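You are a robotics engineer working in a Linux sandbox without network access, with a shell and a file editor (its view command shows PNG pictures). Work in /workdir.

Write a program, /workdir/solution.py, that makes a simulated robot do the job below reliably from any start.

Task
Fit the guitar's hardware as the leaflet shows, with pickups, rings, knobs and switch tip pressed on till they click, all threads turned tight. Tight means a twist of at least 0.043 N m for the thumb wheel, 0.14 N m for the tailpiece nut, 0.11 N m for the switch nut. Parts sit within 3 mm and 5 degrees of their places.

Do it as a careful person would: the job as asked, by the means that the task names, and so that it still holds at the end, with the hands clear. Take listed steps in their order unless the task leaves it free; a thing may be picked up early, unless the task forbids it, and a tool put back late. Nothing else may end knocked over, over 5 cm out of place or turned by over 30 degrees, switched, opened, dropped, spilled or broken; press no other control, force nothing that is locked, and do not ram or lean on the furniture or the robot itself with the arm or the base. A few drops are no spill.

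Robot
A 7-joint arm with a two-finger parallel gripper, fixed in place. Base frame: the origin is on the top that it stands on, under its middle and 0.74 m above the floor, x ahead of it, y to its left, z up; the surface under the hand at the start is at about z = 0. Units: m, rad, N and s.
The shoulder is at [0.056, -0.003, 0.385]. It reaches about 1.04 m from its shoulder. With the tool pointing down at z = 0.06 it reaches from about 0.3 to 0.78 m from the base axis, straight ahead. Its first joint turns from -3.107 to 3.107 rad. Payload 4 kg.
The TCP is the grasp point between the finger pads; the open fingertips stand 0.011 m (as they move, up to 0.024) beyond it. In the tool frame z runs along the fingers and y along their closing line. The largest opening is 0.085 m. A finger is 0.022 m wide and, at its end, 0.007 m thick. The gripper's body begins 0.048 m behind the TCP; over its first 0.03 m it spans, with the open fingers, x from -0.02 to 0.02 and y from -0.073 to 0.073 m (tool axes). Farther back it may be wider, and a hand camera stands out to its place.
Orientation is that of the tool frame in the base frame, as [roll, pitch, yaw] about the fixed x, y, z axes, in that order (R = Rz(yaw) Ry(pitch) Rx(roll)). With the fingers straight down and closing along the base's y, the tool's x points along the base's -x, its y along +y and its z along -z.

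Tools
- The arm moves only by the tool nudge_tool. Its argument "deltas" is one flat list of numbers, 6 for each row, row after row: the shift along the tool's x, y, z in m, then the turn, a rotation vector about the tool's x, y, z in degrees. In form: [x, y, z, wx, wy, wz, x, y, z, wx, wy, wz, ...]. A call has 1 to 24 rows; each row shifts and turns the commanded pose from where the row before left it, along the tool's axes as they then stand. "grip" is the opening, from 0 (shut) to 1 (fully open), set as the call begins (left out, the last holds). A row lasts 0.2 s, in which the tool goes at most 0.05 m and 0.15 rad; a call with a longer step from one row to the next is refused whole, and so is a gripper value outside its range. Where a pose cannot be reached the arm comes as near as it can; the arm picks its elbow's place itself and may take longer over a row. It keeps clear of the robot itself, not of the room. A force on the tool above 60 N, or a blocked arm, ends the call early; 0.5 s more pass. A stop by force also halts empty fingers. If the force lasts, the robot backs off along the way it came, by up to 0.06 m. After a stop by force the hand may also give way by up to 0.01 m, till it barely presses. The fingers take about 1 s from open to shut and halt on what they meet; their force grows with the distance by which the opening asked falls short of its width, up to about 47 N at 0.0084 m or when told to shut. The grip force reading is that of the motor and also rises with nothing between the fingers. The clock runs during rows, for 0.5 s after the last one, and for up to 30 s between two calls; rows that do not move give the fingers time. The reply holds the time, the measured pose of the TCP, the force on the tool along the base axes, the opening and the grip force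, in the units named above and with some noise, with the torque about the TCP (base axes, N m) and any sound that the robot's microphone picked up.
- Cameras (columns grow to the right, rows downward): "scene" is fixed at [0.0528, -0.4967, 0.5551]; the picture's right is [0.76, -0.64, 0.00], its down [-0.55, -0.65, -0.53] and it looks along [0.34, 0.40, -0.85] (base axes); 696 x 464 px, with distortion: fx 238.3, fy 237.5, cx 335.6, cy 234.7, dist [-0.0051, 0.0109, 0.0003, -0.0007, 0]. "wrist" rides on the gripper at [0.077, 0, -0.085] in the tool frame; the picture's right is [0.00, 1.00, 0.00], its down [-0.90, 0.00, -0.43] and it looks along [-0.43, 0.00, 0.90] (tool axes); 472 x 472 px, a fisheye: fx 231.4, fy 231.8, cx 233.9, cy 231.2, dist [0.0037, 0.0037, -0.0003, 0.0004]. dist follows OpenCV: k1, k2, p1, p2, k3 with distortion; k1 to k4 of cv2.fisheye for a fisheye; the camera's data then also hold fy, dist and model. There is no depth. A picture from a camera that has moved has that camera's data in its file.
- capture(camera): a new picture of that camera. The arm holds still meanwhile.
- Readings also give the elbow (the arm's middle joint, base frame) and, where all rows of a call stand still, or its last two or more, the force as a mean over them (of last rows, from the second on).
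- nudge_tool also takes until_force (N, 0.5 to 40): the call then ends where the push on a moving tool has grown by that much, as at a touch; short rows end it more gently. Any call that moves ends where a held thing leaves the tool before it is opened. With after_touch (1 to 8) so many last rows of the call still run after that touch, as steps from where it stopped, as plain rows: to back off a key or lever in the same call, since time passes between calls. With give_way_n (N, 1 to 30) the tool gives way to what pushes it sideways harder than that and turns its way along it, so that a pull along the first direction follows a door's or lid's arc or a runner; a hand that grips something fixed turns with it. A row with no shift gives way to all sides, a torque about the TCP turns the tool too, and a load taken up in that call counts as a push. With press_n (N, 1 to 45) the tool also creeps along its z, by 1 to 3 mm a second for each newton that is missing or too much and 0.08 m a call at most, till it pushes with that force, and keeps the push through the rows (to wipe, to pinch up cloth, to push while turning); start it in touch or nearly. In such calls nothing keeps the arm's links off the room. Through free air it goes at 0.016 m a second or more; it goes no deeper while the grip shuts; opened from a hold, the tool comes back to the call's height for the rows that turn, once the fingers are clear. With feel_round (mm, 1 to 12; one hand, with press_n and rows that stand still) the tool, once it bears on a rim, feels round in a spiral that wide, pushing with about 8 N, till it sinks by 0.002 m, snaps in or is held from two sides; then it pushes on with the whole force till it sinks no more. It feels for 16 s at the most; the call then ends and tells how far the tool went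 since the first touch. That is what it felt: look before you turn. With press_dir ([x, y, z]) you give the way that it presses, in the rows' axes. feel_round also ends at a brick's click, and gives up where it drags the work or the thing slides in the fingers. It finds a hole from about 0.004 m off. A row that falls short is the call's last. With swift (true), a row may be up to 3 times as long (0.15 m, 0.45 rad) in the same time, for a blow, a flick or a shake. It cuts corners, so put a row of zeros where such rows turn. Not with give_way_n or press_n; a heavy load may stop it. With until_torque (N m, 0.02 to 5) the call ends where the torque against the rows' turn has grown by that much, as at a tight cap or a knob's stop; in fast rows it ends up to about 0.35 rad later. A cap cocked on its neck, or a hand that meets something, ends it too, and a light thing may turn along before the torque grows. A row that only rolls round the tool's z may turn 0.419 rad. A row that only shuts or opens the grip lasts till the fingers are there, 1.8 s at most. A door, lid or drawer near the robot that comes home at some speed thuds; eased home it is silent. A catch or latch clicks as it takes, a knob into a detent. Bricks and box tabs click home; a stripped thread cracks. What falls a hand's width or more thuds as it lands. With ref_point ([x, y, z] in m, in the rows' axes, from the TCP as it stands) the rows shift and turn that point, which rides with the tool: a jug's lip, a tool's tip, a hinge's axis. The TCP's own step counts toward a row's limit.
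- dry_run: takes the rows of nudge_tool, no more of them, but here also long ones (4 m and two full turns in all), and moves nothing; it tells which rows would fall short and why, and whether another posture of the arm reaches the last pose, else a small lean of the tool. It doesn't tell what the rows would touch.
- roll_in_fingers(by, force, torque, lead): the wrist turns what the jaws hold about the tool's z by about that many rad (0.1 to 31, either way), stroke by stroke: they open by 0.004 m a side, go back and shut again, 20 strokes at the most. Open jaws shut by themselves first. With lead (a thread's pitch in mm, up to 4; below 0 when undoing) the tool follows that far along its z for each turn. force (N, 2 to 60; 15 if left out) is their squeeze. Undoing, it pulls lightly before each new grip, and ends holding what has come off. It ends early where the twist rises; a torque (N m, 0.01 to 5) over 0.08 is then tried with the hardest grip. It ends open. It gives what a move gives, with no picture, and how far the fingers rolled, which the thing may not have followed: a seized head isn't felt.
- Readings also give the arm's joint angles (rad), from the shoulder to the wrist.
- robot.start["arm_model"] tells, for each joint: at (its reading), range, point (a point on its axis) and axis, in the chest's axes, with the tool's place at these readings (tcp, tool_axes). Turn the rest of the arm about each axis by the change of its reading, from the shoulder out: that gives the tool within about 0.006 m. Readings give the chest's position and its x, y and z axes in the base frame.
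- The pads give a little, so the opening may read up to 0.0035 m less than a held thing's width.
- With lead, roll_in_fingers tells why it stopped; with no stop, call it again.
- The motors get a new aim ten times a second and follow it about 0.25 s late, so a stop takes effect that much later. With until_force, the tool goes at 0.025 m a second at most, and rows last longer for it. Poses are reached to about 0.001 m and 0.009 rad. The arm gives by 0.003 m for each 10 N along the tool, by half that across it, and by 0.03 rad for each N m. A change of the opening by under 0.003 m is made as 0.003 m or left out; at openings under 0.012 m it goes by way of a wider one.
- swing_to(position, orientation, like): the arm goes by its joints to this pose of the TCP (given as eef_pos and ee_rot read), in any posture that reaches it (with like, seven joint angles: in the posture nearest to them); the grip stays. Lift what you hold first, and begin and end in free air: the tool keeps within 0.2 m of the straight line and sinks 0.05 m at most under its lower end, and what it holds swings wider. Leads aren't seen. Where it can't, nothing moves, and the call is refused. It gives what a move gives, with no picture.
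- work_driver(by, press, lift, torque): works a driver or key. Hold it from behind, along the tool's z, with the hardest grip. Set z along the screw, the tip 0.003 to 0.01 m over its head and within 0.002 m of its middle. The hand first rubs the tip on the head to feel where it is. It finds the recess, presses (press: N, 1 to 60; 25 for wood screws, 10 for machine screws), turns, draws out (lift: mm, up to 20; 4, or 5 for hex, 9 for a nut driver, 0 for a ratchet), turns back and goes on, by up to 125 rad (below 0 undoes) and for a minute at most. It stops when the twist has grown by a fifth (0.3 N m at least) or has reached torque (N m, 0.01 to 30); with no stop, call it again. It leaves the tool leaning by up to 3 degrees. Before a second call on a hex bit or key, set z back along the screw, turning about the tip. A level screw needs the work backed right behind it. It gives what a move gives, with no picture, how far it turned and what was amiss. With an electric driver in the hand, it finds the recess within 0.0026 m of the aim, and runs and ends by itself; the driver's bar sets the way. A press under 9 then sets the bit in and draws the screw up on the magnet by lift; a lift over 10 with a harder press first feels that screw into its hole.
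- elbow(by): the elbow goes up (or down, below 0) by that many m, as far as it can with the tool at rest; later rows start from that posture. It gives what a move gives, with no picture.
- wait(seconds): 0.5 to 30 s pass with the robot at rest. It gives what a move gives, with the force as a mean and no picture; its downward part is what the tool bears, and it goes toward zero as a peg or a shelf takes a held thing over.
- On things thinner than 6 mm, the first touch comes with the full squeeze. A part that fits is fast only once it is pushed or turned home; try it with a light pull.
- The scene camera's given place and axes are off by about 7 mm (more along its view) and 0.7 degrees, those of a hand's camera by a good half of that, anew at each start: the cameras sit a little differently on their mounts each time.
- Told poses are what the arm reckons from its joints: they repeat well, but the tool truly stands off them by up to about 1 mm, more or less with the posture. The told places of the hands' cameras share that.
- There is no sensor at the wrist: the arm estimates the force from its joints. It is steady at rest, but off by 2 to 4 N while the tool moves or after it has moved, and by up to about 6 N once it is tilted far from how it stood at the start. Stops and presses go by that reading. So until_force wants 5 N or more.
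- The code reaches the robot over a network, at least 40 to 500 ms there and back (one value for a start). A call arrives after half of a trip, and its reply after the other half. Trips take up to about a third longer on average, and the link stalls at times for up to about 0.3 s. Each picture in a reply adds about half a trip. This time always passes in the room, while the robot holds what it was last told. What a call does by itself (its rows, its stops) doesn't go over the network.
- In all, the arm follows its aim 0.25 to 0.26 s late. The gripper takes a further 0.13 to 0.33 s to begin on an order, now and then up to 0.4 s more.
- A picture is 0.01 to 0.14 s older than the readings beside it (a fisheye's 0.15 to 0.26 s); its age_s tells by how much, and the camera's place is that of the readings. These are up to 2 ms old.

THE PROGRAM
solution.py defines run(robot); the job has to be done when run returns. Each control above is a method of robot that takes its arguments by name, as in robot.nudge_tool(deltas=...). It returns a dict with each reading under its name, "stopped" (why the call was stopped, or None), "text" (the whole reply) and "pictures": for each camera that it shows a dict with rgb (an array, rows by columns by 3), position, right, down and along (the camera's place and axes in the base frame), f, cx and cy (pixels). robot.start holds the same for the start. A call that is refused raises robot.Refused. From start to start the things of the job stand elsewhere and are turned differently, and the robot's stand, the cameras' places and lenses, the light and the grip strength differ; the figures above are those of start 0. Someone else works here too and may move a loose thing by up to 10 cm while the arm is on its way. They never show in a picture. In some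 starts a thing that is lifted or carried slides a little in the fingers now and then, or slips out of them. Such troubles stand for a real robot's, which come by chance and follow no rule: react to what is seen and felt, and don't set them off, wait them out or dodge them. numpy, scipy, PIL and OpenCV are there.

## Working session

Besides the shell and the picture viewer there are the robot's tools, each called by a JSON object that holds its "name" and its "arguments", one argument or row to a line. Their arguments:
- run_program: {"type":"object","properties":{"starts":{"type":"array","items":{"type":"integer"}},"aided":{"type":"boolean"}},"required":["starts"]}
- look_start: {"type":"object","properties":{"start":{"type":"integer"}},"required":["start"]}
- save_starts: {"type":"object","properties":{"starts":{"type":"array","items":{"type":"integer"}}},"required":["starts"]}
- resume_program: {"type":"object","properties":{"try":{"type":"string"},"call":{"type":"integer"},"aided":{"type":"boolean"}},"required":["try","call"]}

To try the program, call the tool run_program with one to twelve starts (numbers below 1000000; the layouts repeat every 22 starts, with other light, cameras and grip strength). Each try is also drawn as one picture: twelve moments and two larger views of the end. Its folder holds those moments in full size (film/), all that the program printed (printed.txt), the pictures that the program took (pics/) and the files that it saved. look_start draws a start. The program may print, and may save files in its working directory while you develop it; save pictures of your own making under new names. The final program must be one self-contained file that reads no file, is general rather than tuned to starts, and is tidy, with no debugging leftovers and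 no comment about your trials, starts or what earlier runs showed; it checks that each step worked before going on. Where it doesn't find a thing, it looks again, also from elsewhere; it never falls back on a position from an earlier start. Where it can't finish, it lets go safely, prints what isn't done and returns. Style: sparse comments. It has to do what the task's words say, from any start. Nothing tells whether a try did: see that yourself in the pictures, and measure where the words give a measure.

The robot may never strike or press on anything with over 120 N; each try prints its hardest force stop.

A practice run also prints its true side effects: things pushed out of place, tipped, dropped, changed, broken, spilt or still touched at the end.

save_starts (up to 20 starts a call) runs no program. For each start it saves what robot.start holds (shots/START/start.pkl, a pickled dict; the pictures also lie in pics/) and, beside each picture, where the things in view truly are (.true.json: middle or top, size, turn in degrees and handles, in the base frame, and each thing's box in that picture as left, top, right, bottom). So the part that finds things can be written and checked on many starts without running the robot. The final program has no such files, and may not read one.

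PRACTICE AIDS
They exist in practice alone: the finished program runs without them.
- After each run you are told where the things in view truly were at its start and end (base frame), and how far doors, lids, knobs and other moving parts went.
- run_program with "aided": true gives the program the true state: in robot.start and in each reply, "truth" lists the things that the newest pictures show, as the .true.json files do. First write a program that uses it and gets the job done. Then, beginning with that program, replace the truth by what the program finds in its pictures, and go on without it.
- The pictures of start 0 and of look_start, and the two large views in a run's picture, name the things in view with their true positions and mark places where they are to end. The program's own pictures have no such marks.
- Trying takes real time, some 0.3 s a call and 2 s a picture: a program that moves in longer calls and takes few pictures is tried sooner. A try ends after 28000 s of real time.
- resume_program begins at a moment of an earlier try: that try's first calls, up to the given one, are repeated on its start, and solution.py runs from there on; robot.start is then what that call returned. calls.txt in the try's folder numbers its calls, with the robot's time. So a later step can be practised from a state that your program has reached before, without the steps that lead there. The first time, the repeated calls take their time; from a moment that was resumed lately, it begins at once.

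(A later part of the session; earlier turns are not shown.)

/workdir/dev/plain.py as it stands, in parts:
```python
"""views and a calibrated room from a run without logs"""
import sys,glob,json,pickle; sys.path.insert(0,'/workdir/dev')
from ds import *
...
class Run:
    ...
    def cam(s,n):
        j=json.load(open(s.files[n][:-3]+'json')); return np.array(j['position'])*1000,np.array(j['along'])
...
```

{"name": "run_program", "arguments": {
  "starts": [130,131,132,133,134,135,136,137,138,139]
}}

```text
start 130: the program ran to its end; ended at 3935 s after 1979 calls; force stops 0; side effects: none; picture: runs/052_start130/film.png
truly, at the start (base frame, m): guitar bridge middle [0.63, 0.061, 0.006], turned 61.0 degrees; guitar tailpiece middle [0.715, -0.021, 0.006], turned 49.0 degrees; switch plate middle [0.497, -0.26, 0.018], turned 135.0 degrees; guitar pickup middle [0.05, 0.258, 0.013], turned 86.0 degrees; pickup ring middle [0.617, -0.047, 0.004], turned 43.0 degrees; guitar pickup middle [0.185, 0.334, 0.013], turned 49.0 degrees; pickup ring middle [0.741, -0.159, 0.004], turned 51.0 degrees; thumb wheel middle [0.439, -0.196, 0.015], turned -42.0 degrees; tailpiece nut middle [0.523, -0.474, 0.007], turned 163.0 degrees; thumb wheel middle [0.462, -0.224, 0.019], turned -45.0 degrees; tailpiece nut middle [0.42, -0.318, 0.007], turned -102.0 degrees; volume knob middle [0.472, -0.143, 0.008], turned -45.0 degrees; volume knob middle [0.328, -0.355, 0.008], turned 15.0 degrees; tone knob middle [0.608, -0.155, 0.008], turned -50.0 degrees; tone knob middle [0.858, -0.146, 0.008], turned 48.0 degrees; switch nut middle [0.532, -0.294, 0.02], turned -48.0 degrees
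truly, at the end (base frame, m): guitar bridge middle [0.307, 0.117, 0.059], turned 133.0 degrees; guitar tailpiece middle [0.271, 0.155, 0.049], turned 133.0 degrees; switch plate middle [0.5, 0.028, 0.045], turned -157.0 degrees; guitar pickup middle [0.344, 0.078, 0.042], turned 133.0 degrees; pickup ring middle [0.344, 0.078, 0.047], turned 133.0 degrees; guitar pickup middle [0.409, 0.008, 0.042], turned -47.0 degrees; pickup ring middle [0.409, 0.008, 0.047], turned 133.0 degrees; tailpiece nut middle [0.241, 0.128, 0.061], turned -47.0 degrees; tailpiece nut middle [0.301, 0.184, 0.061], turned -26.0 degrees; volume knob middle [0.289, 0.008, 0.053], turned 88.0 degrees; volume knob middle [0.236, 0.035, 0.053], turned 88.0 degrees; tone knob middle [0.17, 0.13, 0.053], turned -8.0 degrees; tone knob middle [0.192, 0.074, 0.053], turned -75.0 degrees; switch nut middle [0.5, 0.028, 0.051], turned -10.0 degrees; switch tip middle [0.5, 0.028, 0.071], turned -22.0 degrees; electric guitar middle [0.509, -0.102, 0.037], turned -47.0 degrees
Trying again: the pickup ring is not on its place
Trying again: the switch plate left the fingers
All the hardware is fitted.

start 131: the program ran to its end; ended at 3779 s after 1728 calls; force stops 0; side effects: none; picture: runs/052_start131/film.png
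truly, at the start (base frame, m): guitar bridge middle [0.486, -0.072, 0.006], turned -167.0 degrees; guitar tailpiece middle [0.487, -0.234, 0.006], turned -8.0 degrees; switch plate middle [0.168, -0.335, 0.018], turned 90.0 degrees; guitar pickup middle [0.149, 0.324, 0.013], turned 129.0 degrees; pickup ring middle [0.403, -0.27, 0.004], turned -2.0 degrees; guitar pickup middle [0.257, 0.306, 0.013], turned 67.0 degrees; pickup ring middle [0.432, -0.391, 0.004], turned 20.0 degrees; thumb wheel middle [0.173, -0.249, 0.011], turned -88.0 degrees; tailpiece nut middle [0.218, -0.461, 0.007], turned -124.0 degrees; thumb wheel middle [0.168, -0.285, 0.019], turned -90.0 degrees; tailpiece nut middle [-0.01, -0.401, 0.007], turned -61.0 degrees; volume knob middle [0.114, -0.291, 0.008], turned 119.0 degrees; volume knob middle [0.228, -0.356, 0.008], turned -103.0 degrees; tone knob middle [0.057, -0.362, 0.008], turned -10.0 degrees; switch nut middle [0.168, -0.385, 0.02], turned -90.0 degrees; switch tip middle [0.511, -0.47, 0.006], turned 117.0 degrees
truly, at the end (base frame, m): guitar bridge middle [0.304, 0.07, 0.059], turned -92.0 degrees; guitar tailpiece middle [0.304, 0.122, 0.049], turned 89.0 degrees; switch plate middle [0.378, -0.13, 0.045], turned 148.0 degrees; guitar pickup middle [0.302, 0.016, 0.042], turned 88.0 degrees; pickup ring middle [0.3, -0.08, 0.047], turned 88.0 degrees; guitar pickup middle [0.3, -0.08, 0.042], turned 88.0 degrees; pickup ring middle [0.302, 0.016, 0.047], turned 88.0 degrees; thumb wheel middle [0.341, 0.069, 0.05], turned 11.0 degrees; tailpiece nut middle [0.346, 0.121, 0.061], turned -95.0 degrees; tailpiece nut middle [0.264, 0.123, 0.061], turned 59.0 degrees; volume knob middle [0.214, 0.005, 0.053],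 turned 164.0 degrees; volume knob middle [0.195, 0.061, 0.053], turned 90.0 degrees; tone knob middle [0.214, 0.175, 0.053], turned 122.0 degrees; tone knob middle [0.191, 0.119, 0.053], turned -28.0 degrees; switch nut middle [0.379, -0.13, 0.051], turned -58.0 degrees; switch tip middle [0.379, -0.13, 0.071], turned 73.0 degrees
All the hardware is fitted.

start 132: the program ran to its end; ended at 4632 s after 1903 calls; force stops 0; side effects: none; picture: runs/052_start132/film.png
truly, at the start (base frame, m): guitar bridge middle [0.505, -0.092, 0.006], turned 169.0 degrees; guitar tailpiece middle [0.483, -0.374, 0.006], turned -3.0 degrees; switch plate middle [0.168, -0.285, 0.018], turned 90.0 degrees; guitar pickup middle [0.111, 0.411, 0.013], turned -80.0 degrees; pickup ring middle [0.403, -0.22, 0.004], turned -2.0 degrees; guitar pickup middle [0.251, 0.387, 0.013], turned 37.0 degrees; pickup ring middle [0.32, -0.236, 0.004], turned -20.0 degrees; thumb wheel middle [0.168, -0.185, 0.019], turned -90.0 degrees; tailpiece nut middle [0.022, -0.25, 0.007], turned 146.0 degrees; thumb wheel middle [0.168, -0.235, 0.019], turned -90.0 degrees; tailpiece nut middle [-0.016, -0.347, 0.007], turned 6.0 degrees; volume knob middle [0.233, -0.185, 0.008], turned -90.0 degrees; volume knob middle [0.071, -0.484, 0.008], turned -124.0 degrees; tone knob middle [0.5, -0.203, 0.008], turned -100.0 degrees; tone knob middle [0.254, -0.345, 0.008], turned -55.0 degrees; switch nut middle [0.164, -0.35, 0.016], turned -92.0 degrees
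truly, at the end (base frame, m): guitar bridge middle [0.299, 0.121, 0.059], turned -91.0 degrees; guitar tailpiece middle [0.301, 0.174, 0.049], turned 89.0 degrees; switch plate middle [0.376, -0.078, 0.045], turned 149.0 degrees; guitar pickup middle [0.298, 0.067, 0.042], turned -91.0 degrees; pickup ring middle [0.299, 0.067, 0.047], turned 89.0 degrees; guitar pickup middle [0.296, -0.029, 0.042], turned -91.0 degrees; pickup ring middle [0.297, -0.029, 0.047], turned 89.0 degrees; tailpiece nut middle [0.341, 0.173, 0.061], turned -92.0 degrees; tailpiece nut middle [0.259, 0.174, 0.061], turned 97.0 degrees; volume knob middle [0.21, 0.055, 0.053], turned 59.0 degrees; volume knob middle [0.191, 0.111, 0.053], turned -20.0 degrees; tone knob middle [0.186, 0.169, 0.053], turned 18.0 degrees; tone knob middle [0.209, 0.225, 0.053], turned 18.0 degrees; switch nut middle [0.376, -0.078, 0.051], turned 49.0 degrees; switch tip middle [0.376, -0.078, 0.071], turned -30.0 degrees; electric guitar middle [0.293, -0.178, 0.037], turned -91.0 degrees
All the hardware is fitted.

start 133: the program ran to its end; ended at 4379 s after 1797 calls; force stops 0; side effects: none; picture: runs/052_start133/film.png
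truly, at the start (base frame, m): guitar bridge middle [0.505, -0.174, 0.006], turned -14.0 degrees; guitar tailpiece middle [0.472, -0.357, 0.006], turned -1.0 degrees; switch plate middle [0.168, -0.235, 0.018], turned 90.0 degrees; guitar pickup middle [0.164, 0.43, 0.013], turned -82.0 degrees; pickup ring middle [0.403, -0.17, 0.004], turned -2.0 degrees; guitar pickup middle [0.4, 0.493, 0.013], turned 107.0 degrees; pickup ring middle [0.398, -0.342, 0.004], turned 6.0 degrees; thumb wheel middle [0.168, -0.135, 0.019], turned -90.0 degrees; tailpiece nut middle [0.106, -0.218, 0.007], turned -175.0 degrees; thumb wheel middle [0.168, -0.186, 0.019], turned -87.0 degrees; tailpiece nut middle [0.03, -0.324, 0.007], turned -10.0 degrees; volume knob middle [0.233, -0.135, 0.008], turned -90.0 degrees; volume knob middle [0.103, -0.448, 0.008], turned -146.0 degrees; tone knob middle [0.327, -0.202, 0.008], turned -92.0 degrees; tone knob middle [0.231, -0.212, 0.008], turned -82.0 degrees; switch nut middle [0.168, -0.284, 0.02], turned -102.0 degrees
truly, at the end (base frame, m): guitar bridge middle [0.301, 0.169, 0.059], turned 89.0 degrees; guitar tailpiece middle [0.302, 0.221, 0.049], turned 89.0 degrees; switch plate middle [0.379, -0.03, 0.045], turned 149.0 degrees; guitar pickup middle [0.301, 0.116, 0.042], turned -91.0 degrees; pickup ring middle [0.299, 0.02, 0.047], turned 89.0 degrees; guitar pickup middle [0.299, 0.02, 0.042], turned 89.0 degrees; pickup ring middle [0.301, 0.116, 0.047], turned 89.0 degrees; tailpiece nut middle [0.343, 0.221, 0.062], turned -72.0 degrees; tailpiece nut middle [0.261, 0.222, 0.061], turned 111.0 degrees; volume knob middle [0.212, 0.103, 0.053], turned 75.0 degrees; volume knob middle [0.193, 0.159, 0.053],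 turned -12.0 degrees; tone knob middle [0.188, 0.217, 0.053], turned -3.0 degrees; switch nut middle [0.379, -0.029, 0.051], turned -33.0 degrees; switch tip middle [0.379, -0.029, 0.071], turned -2.0 degrees; electric guitar middle [0.296, -0.13, 0.037], turned -91.0 degrees; guitar leaflet middle [0.637, -0.22, 0.133], turned -90.0 degrees
Trying again: the fingers missed the silver pickup
All the hardware is fitted.

start 134: the program ran to its end; ended at 3798 s after 1893 calls; force stops 0; side effects: none; picture: runs/052_start134/film.png
truly, at the start (base frame, m): guitar bridge middle [0.496, -0.175, 0.006], turned -21.0 degrees; guitar tailpiece middle [0.488, -0.431, 0.006], turned 172.0 degrees; switch plate middle [0.168, -0.335, 0.018], turned 90.0 degrees; guitar pickup middle [0.075, 0.407, 0.013], turned -34.0 degrees; pickup ring middle [0.403, -0.27, 0.004], turned -2.0 degrees; guitar pickup middle [0.458, 0.356, 0.013], turned -156.0 degrees; pickup ring middle [0.318, -0.29, 0.004], turned 9.0 degrees; thumb wheel middle [0.168, -0.235, 0.019], turned -90.0 degrees; tailpiece nut middle [0.047, -0.465, 0.007], turned 57.0 degrees; thumb wheel middle [0.157, -0.27, 0.011], turned -84.0 degrees; tailpiece nut middle [-0.043, -0.418, 0.007], turned -20.0 degrees; volume knob middle [0.233, -0.235, 0.008], turned -90.0 degrees; volume knob middle [0.245, -0.333, 0.008], turned -123.0 degrees; tone knob middle [0.016, -0.291, 0.008], turned -21.0 degrees; tone knob middle [0.253, -0.398, 0.008], turned -84.0 degrees; switch nut middle [0.168, -0.385, 0.02], turned -90.0 degrees
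truly, at the end (base frame, m): guitar bridge middle [0.3, 0.073, 0.059], turned -91.0 degrees; guitar tailpiece middle [0.302, 0.125, 0.049], turned -91.0 degrees; switch plate middle [0.376, -0.126, 0.045], turned 148.0 degrees; guitar pickup middle [0.299, 0.019, 0.042], turned -92.0 degrees; pickup ring middle [0.3, 0.02, 0.047], turned 88.0 degrees; guitar pickup middle [0.297, -0.076, 0.042], turned 89.0 degrees; pickup ring middle [0.297, -0.076, 0.047], turned 89.0 degrees; tailpiece nut middle [0.343, 0.125, 0.061], turned 161.0 degrees; tailpiece nut middle [0.261, 0.126, 0.061], turned 91.0 degrees; volume knob middle [0.211, 0.008, 0.053], turned 58.0 degrees; volume knob middle [0.193, 0.064, 0.053], turned -48.0 degrees; tone knob middle [0.188, 0.122, 0.053], turned 128.0 degrees; tone knob middle [0.211, 0.178, 0.053], turned 5.0 degrees; switch nut middle [0.376, -0.126, 0.051], turned -42.0 degrees; switch tip middle [0.376, -0.126, 0.071], turned -122.0 degrees; electric guitar middle [0.292, -0.226, 0.037], turned -91.0 degrees
All the hardware is fitted.

start 135: the program ran to its end; ended at 3671 s after 1803 calls; force stops 0; side effects: none; picture: runs/052_start135/film.png
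truly, at the start (base frame, m): guitar bridge middle [0.492, -0.248, 0.006], turned -19.0 degrees; guitar tailpiece middle [0.496, -0.455, 0.006], turned 158.0 degrees; switch plate middle [0.168, -0.335, 0.018], turned 90.0 degrees; guitar pickup middle [0.041, 0.271, 0.013], turned -76.0 degrees; pickup ring middle [0.403, -0.27, 0.004], turned -2.0 degrees; guitar pickup middle [0.24, 0.359, 0.013], turned 57.0 degrees; pickup ring middle [0.32, -0.397, 0.004], turned -20.0 degrees; thumb wheel middle [0.172, -0.246, 0.016], turned -84.0 degrees; tailpiece nut middle [0.052, -0.398, 0.007], turned -161.0 degrees; thumb wheel middle [0.168, -0.285, 0.019], turned -90.0 degrees; tailpiece nut middle [0.088, -0.281, 0.007], turned 94.0 degrees; volume knob middle [0.023, -0.486, 0.008], turned 149.0 degrees; volume knob middle [0.231, -0.229, 0.008], turned -105.0 degrees; tone knob middle [0.512, -0.34, 0.008], turned -81.0 degrees; tone knob middle [0.162, -0.429, 0.008], turned -63.0 degrees; switch nut middle [0.168, -0.385, 0.02], turned -90.0 degrees
truly, at the end (base frame, m): guitar bridge middle [0.305, 0.07, 0.059], turned 89.0 degrees; guitar tailpiece middle [0.306, 0.123, 0.049], turned -92.0 degrees; switch plate middle [0.379, -0.129, 0.045], turned 148.0 degrees; guitar pickup middle [0.303, 0.017, 0.042], turned 89.0 degrees; pickup ring middle [0.3, -0.079, 0.047], turned 88.0 degrees; guitar pickup middle [0.3, -0.079, 0.042], turned -91.0 degrees; pickup ring middle [0.303, 0.017, 0.047], turned 89.0 degrees; tailpiece nut middle [0.264, 0.124, 0.061], turned -56.0 degrees; tailpiece nut middle [0.346, 0.122, 0.062], turned -144.0 degrees; volume knob middle [0.196, 0.061, 0.053], turned -92.0 degrees; volume knob middle [0.214, 0.005, 0.053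], turned 43.0 degrees; tone knob middle [0.191, 0.119, 0.053], turned 53.0 degrees; tone knob middle [0.214, 0.175, 0.053], turned 70.0 degrees; switch nut middle [0.379, -0.129, 0.051], turned -42.0 degrees; switch tip middle [0.379, -0.129, 0.071], turned -73.0 degrees; electric guitar middle [0.295, -0.228, 0.037], turned -91.0 degrees
All the hardware is fitted.

start 136: the program ran to its end; ended at 3992 s after 1820 calls; force stops 0; side effects: none; picture: runs/052_start136/film.png
truly, at the start (base frame, m): guitar bridge middle [0.494, -0.168, 0.006], turned 2.0 degrees; guitar tailpiece middle [0.498, -0.387, 0.006], turned 14.0 degrees; switch plate middle [0.168, -0.285, 0.018], turned 90.0 degrees; guitar pickup middle [0.289, 0.41, 0.013], turned 94.0 degrees; pickup ring middle [0.403, -0.22, 0.004], turned -2.0 degrees; guitar pickup middle [0.064, 0.319, 0.013], turned -46.0 degrees; pickup ring middle [0.422, -0.357, 0.004], turned 12.0 degrees; thumb wheel middle [0.168, -0.185, 0.019], turned -90.0 degrees; tailpiece nut middle [0.043, -0.363, 0.007], turned -81.0 degrees; thumb wheel middle [0.156, -0.233, 0.015], turned -90.0 degrees; tailpiece nut middle [0.231, -0.348, 0.007], turned -124.0 degrees; volume knob middle [0.233, -0.185, 0.008], turned -90.0 degrees; volume knob middle [0.064, -0.406, 0.008], turned -157.0 degrees; tone knob middle [0.243, -0.292, 0.008], turned -82.0 degrees; tone knob middle [0.498, -0.284, 0.008], turned 163.0 degrees; switch nut middle [0.168, -0.335, 0.02], turned -90.0 degrees
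truly, at the end (base frame, m): guitar bridge middle [0.301, 0.121, 0.059], turned 89.0 degrees; guitar tailpiece middle [0.302, 0.174, 0.049], turned -91.0 degrees; switch plate middle [0.379, -0.077, 0.045], turned 149.0 degrees; guitar pickup middle [0.3, 0.068, 0.042], turned 89.0 degrees; pickup ring middle [0.299, -0.028, 0.047], turned 89.0 degrees; guitar pickup middle [0.299, -0.028, 0.042], turned -91.0 degrees; pickup ring middle [0.3, 0.068, 0.047], turned 89.0 degrees; tailpiece nut middle [0.26, 0.174, 0.061], turned 35.0 degrees; tailpiece nut middle [0.342, 0.173, 0.061], turned -108.0 degrees; volume knob middle [0.212, 0.055, 0.053], turned 98.0 degrees; volume knob middle [0.193, 0.111, 0.053], turned -23.0 degrees; tone knob middle [0.187, 0.169, 0.053], turned 7.0 degrees; tone knob middle [0.21, 0.225, 0.053], turned -76.0 degrees; switch nut middle [0.378, -0.077, 0.051], turned -35.0 degrees; switch tip middle [0.378, -0.077, 0.071], turned -16.0 degrees; electric guitar middle [0.295, -0.177, 0.037], turned -91.0 degrees
Trying again: the tailpiece left the fingers
All the hardware is fitted.

start 137: the program ran to its end; ended at 3907 s after 1957 calls; force stops 0; side effects: none; picture: runs/052_start137/film.png
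truly, at the start (base frame, m): guitar bridge middle [0.502, -0.355, 0.006], turned 21.0 degrees; guitar tailpiece middle [0.49, -0.675, 0.006], turned 14.0 degrees; switch plate middle [0.168, -0.535, 0.018], turned 90.0 degrees; guitar pickup middle [0.356, 0.129, 0.013], turned 98.0 degrees; pickup ring middle [0.403, -0.47, 0.004], turned -2.0 degrees; guitar pickup middle [0.154, 0.129, 0.013], turned 47.0 degrees; pickup ring middle [0.499, -0.484, 0.004], turned -3.0 degrees; thumb wheel middle [0.168, -0.435, 0.019], turned -90.0 degrees; tailpiece nut middle [0.048, -0.652, 0.007], turned -83.0 degrees; thumb wheel middle [0.168, -0.485, 0.019], turned -90.0 degrees; tailpiece nut middle [0.008, -0.602, 0.007], turned -156.0 degrees; volume knob middle [0.233, -0.435, 0.008], turned -90.0 degrees; volume knob middle [0.089, -0.732, 0.008], turned -64.0 degrees; tone knob middle [0.247, -0.505, 0.008], turned -52.0 degrees; tone knob middle [0.003, -0.514, 0.008], turned -178.0 degrees; switch nut middle [0.168, -0.585, 0.02], turned -90.0 degrees
truly, at the end (base frame, m): guitar bridge middle [0.303, -0.129, 0.059], turned 89.0 degrees; guitar tailpiece middle [0.304, -0.077, 0.049], turned -92.0 degrees; switch plate middle [0.376, -0.33, 0.045], turned 117.0 degrees; guitar pickup middle [0.3, -0.183, 0.042], turned 88.0 degrees; pickup ring middle [0.301, -0.183, 0.047], turned 88.0 degrees; guitar pickup middle [0.298, -0.279, 0.042], turned 88.0 degrees; pickup ring middle [0.298, -0.279, 0.047], turned -92.0 degrees; thumb wheel middle [0.34, -0.13, 0.05], turned -31.0 degrees; tailpiece nut middle [0.263, -0.075, 0.061], turned 59.0 degrees; tailpiece nut middle [0.345, -0.078, 0.061], turned -107.0 degrees; volume knob middle [0.194, -0.137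, 0.053], turned 39.0 degrees; volume knob middle [0.212, -0.194, 0.053], turned -131.0 degrees; tone knob middle [0.19, -0.079, 0.053], turned -141.0 degrees; tone knob middle [0.214, -0.024, 0.053], turned -90.0 degrees; switch nut middle [0.376, -0.329, 0.051], turned -73.0 degrees; switch tip middle [0.376, -0.329, 0.071], turned -76.0 degrees
Trying again: the tailpiece nut left the fingers
Trying again: the silver pickup left the fingers
Trying again: the pickup ring left the fingers
Trying again: the gold knob left the fingers
Trying again: the gold knob left the fingers
All the hardware is fitted.

start 138: the program ran to its end; ended at 4567 s after 2038 calls; force stops 0; side effects: none; picture: runs/052_start138/film.png
truly, at the start (base frame, m): guitar bridge middle [0.468, -0.18, 0.006], turned 1.0 degrees; guitar tailpiece middle [0.492, -0.425, 0.006], turned 6.0 degrees; switch plate middle [0.168, -0.235, 0.018], turned 90.0 degrees; guitar pickup middle [0.171, 0.446, 0.013], turned 46.0 degrees; pickup ring middle [0.403, -0.17, 0.004], turned -2.0 degrees; guitar pickup middle [0.282, 0.525, 0.013], turned 113.0 degrees; pickup ring middle [0.291, -0.231, 0.004], turned -8.0 degrees; thumb wheel middle [0.154, -0.144, 0.011], turned -90.0 degrees; tailpiece nut middle [0.121, -0.248, 0.007], turned 62.0 degrees; thumb wheel middle [0.168, -0.185, 0.019], turned -90.0 degrees; tailpiece nut middle [-0.048, -0.213, 0.007], turned 43.0 degrees; volume knob middle [0.509, -0.154, 0.008], turned -175.0 degrees; volume knob middle [0.228, -0.248, 0.008], turned -118.0 degrees; tone knob middle [0.498, -0.016, 0.008], turned 28.0 degrees; switch nut middle [0.168, -0.285, 0.02], turned -90.0 degrees; switch tip middle [0.003, -0.284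, 0.006], turned -17.0 degrees
truly, at the end (base frame, m): guitar bridge middle [0.28, 0.17, 0.059], turned 89.0 degrees; guitar tailpiece middle [0.282, 0.223, 0.049], turned 89.0 degrees; switch plate middle [0.357, -0.029, 0.045], turned 148.0 degrees; guitar pickup middle [0.28, 0.116, 0.042], turned -91.0 degrees; pickup ring middle [0.278, 0.02, 0.047], turned 88.0 degrees; guitar pickup middle [0.278, 0.02, 0.042], turned 89.0 degrees; pickup ring middle [0.28, 0.116, 0.047], turned 88.0 degrees; tailpiece nut middle [0.323, 0.222, 0.061], turned 107.0 degrees; tailpiece nut middle [0.241, 0.223, 0.061], turned -163.0 degrees; volume knob middle [0.173, 0.16, 0.053], turned -41.0 degrees; volume knob middle [0.192, 0.104, 0.053], turned -43.0 degrees; tone knob middle [0.19, 0.274, 0.053], turned -14.0 degrees; tone knob middle [0.167, 0.218, 0.053], turned 58.0 degrees; switch nut middle [0.358, -0.029, 0.051], turned -26.0 degrees; switch tip middle [0.358, -0.029, 0.071], turned -126.0 degrees; electric guitar middle [0.274, -0.129, 0.037], turned -91.0 degrees
Trying again: the fingers missed the bridge
All the hardware is fitted.

start 139: the program ran to its end; ended at 3487 s after 1725 calls; force stops 0; side effects: none; picture: runs/052_start139/film.png
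truly, at the start (base frame, m): guitar bridge middle [0.505, -0.237, 0.006], turned 1.0 degrees; guitar tailpiece middle [0.493, -0.507, 0.006], turned 164.0 degrees; switch plate middle [0.168, -0.335, 0.018], turned 90.0 degrees; guitar pickup middle [0.19, 0.33, 0.013], turned -79.0 degrees; pickup ring middle [0.403, -0.27, 0.004], turned -2.0 degrees; guitar pickup middle [0.283, 0.33, 0.013], turned 72.0 degrees; pickup ring middle [0.272, -0.309, 0.004], turned -16.0 degrees; thumb wheel middle [0.168, -0.235, 0.019], turned -90.0 degrees; tailpiece nut middle [0.1, -0.588, 0.007], turned 68.0 degrees; thumb wheel middle [0.165, -0.27, 0.015], turned -93.0 degrees; tailpiece nut middle [0.005, -0.45, 0.007], turned 103.0 degrees; volume knob middle [0.092, -0.3, 0.008], turned -80.0 degrees; volume knob middle [0.492, -0.336, 0.008], turned -81.0 degrees; tone knob middle [0.009, -0.235, 0.008], turned -69.0 degrees; tone knob middle [0.345, -0.355, 0.008], turned -103.0 degrees; switch nut middle [0.168, -0.385, 0.02], turned -90.0 degrees
truly, at the end (base frame, m): guitar bridge middle [0.304, 0.072, 0.059], turned 88.0 degrees; guitar tailpiece middle [0.305, 0.124, 0.049], turned -92.0 degrees; switch plate middle [0.377, -0.128, 0.045], turned 148.0 degrees; guitar pickup middle [0.301, 0.018, 0.042], turned -92.0 degrees; pickup ring middle [0.299, -0.078, 0.047], turned 88.0 degrees; guitar pickup middle [0.299, -0.078, 0.042], turned 88.0 degrees; pickup ring middle [0.301, 0.018, 0.047], turned 88.0 degrees; tailpiece nut middle [0.264, 0.125, 0.061], turned 113.0 degrees; tailpiece nut middle [0.346, 0.123, 0.061], turned -148.0 degrees; volume knob middle [0.213, 0.007, 0.053], turned 9.0 degrees; volume knob middle [0.195, 0.063, 0.053], turned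 8.0 degrees; tone knob middle [0.191, 0.121, 0.053], turned -27.0 degrees; switch nut middle [0.377, -0.128, 0.051], turned -42.0 degrees; switch tip middle [0.377, -0.128, 0.071], turned -19.0 degrees; electric guitar middle [0.292, -0.227, 0.037], turned -92.0 degrees
All the hardware is fitted.
```

```bash
cd /workdir && cmp solution.py runs/052_start130/solution.py && cmp solution.py runs/051_start120/solution.py && echo same && python - <<'E'
import sys; sys.path.insert(0,'/workdir/dev')
from plain import *
ims=[]
for n in range(130,140):
    r=Run(f'052_start{n}'); k=[m for m in r.ns if abs(r.cam(m)[0][2]-300)<2][-1]
    im=cv2.imread(r.files[k])[20:340,30:410]
    im=im.copy(); cv2.putText(im,f'{n} call {k}/{r.calls[-1][0]}',(3,20),0,.6,(0,255,255),2); ims.append(im)
ims+=[0*ims[0]]*2
cv2.imwrite('/workdir/tmp/b.png',np.vstack([np.hstack(ims[i:i+4]) for i in range(0,12,4)]))
E
for p in "left the fingers" "fingers missed" "is not"; do echo "$p: $(cat runs/05[12]_start*/printed.txt | grep -c "$p") in $(grep -l "$p" runs/05[12]_start*/printed.txt | wc -l) tries"; done; grep -l "All the hardware is fitted" runs/05[12]_start*/printed.txt | wc -l
```

```text
same
left the fingers: 16 in 9 tries
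fingers missed: 4 in 4 tries
is not: 3 in 3 tries
20
```

View /workdir/tmp/b.png

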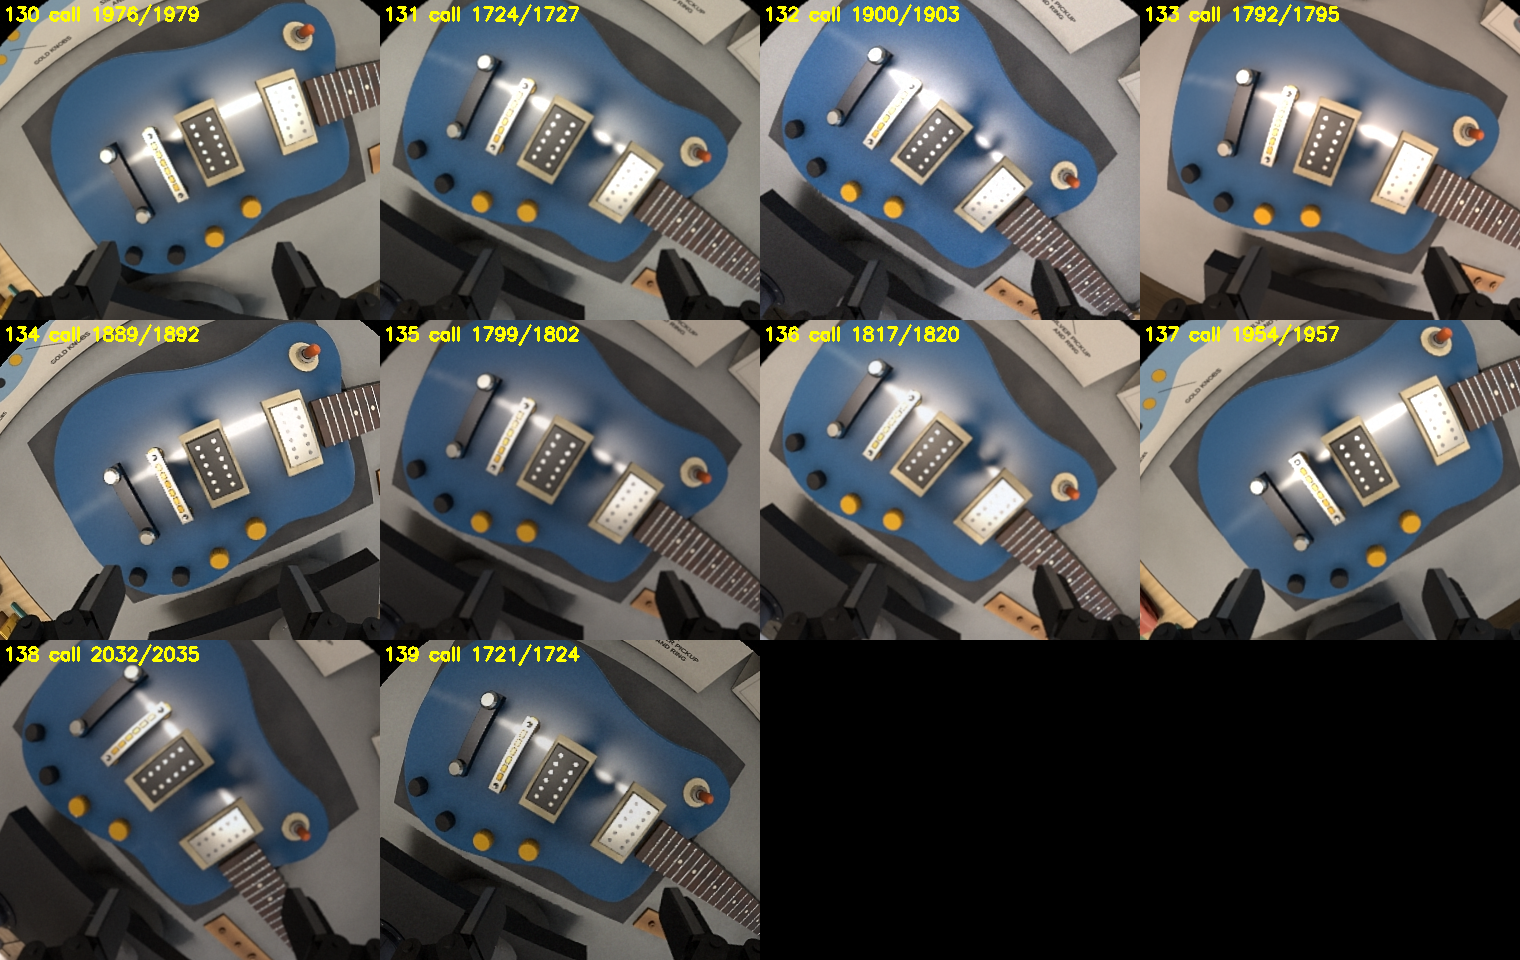

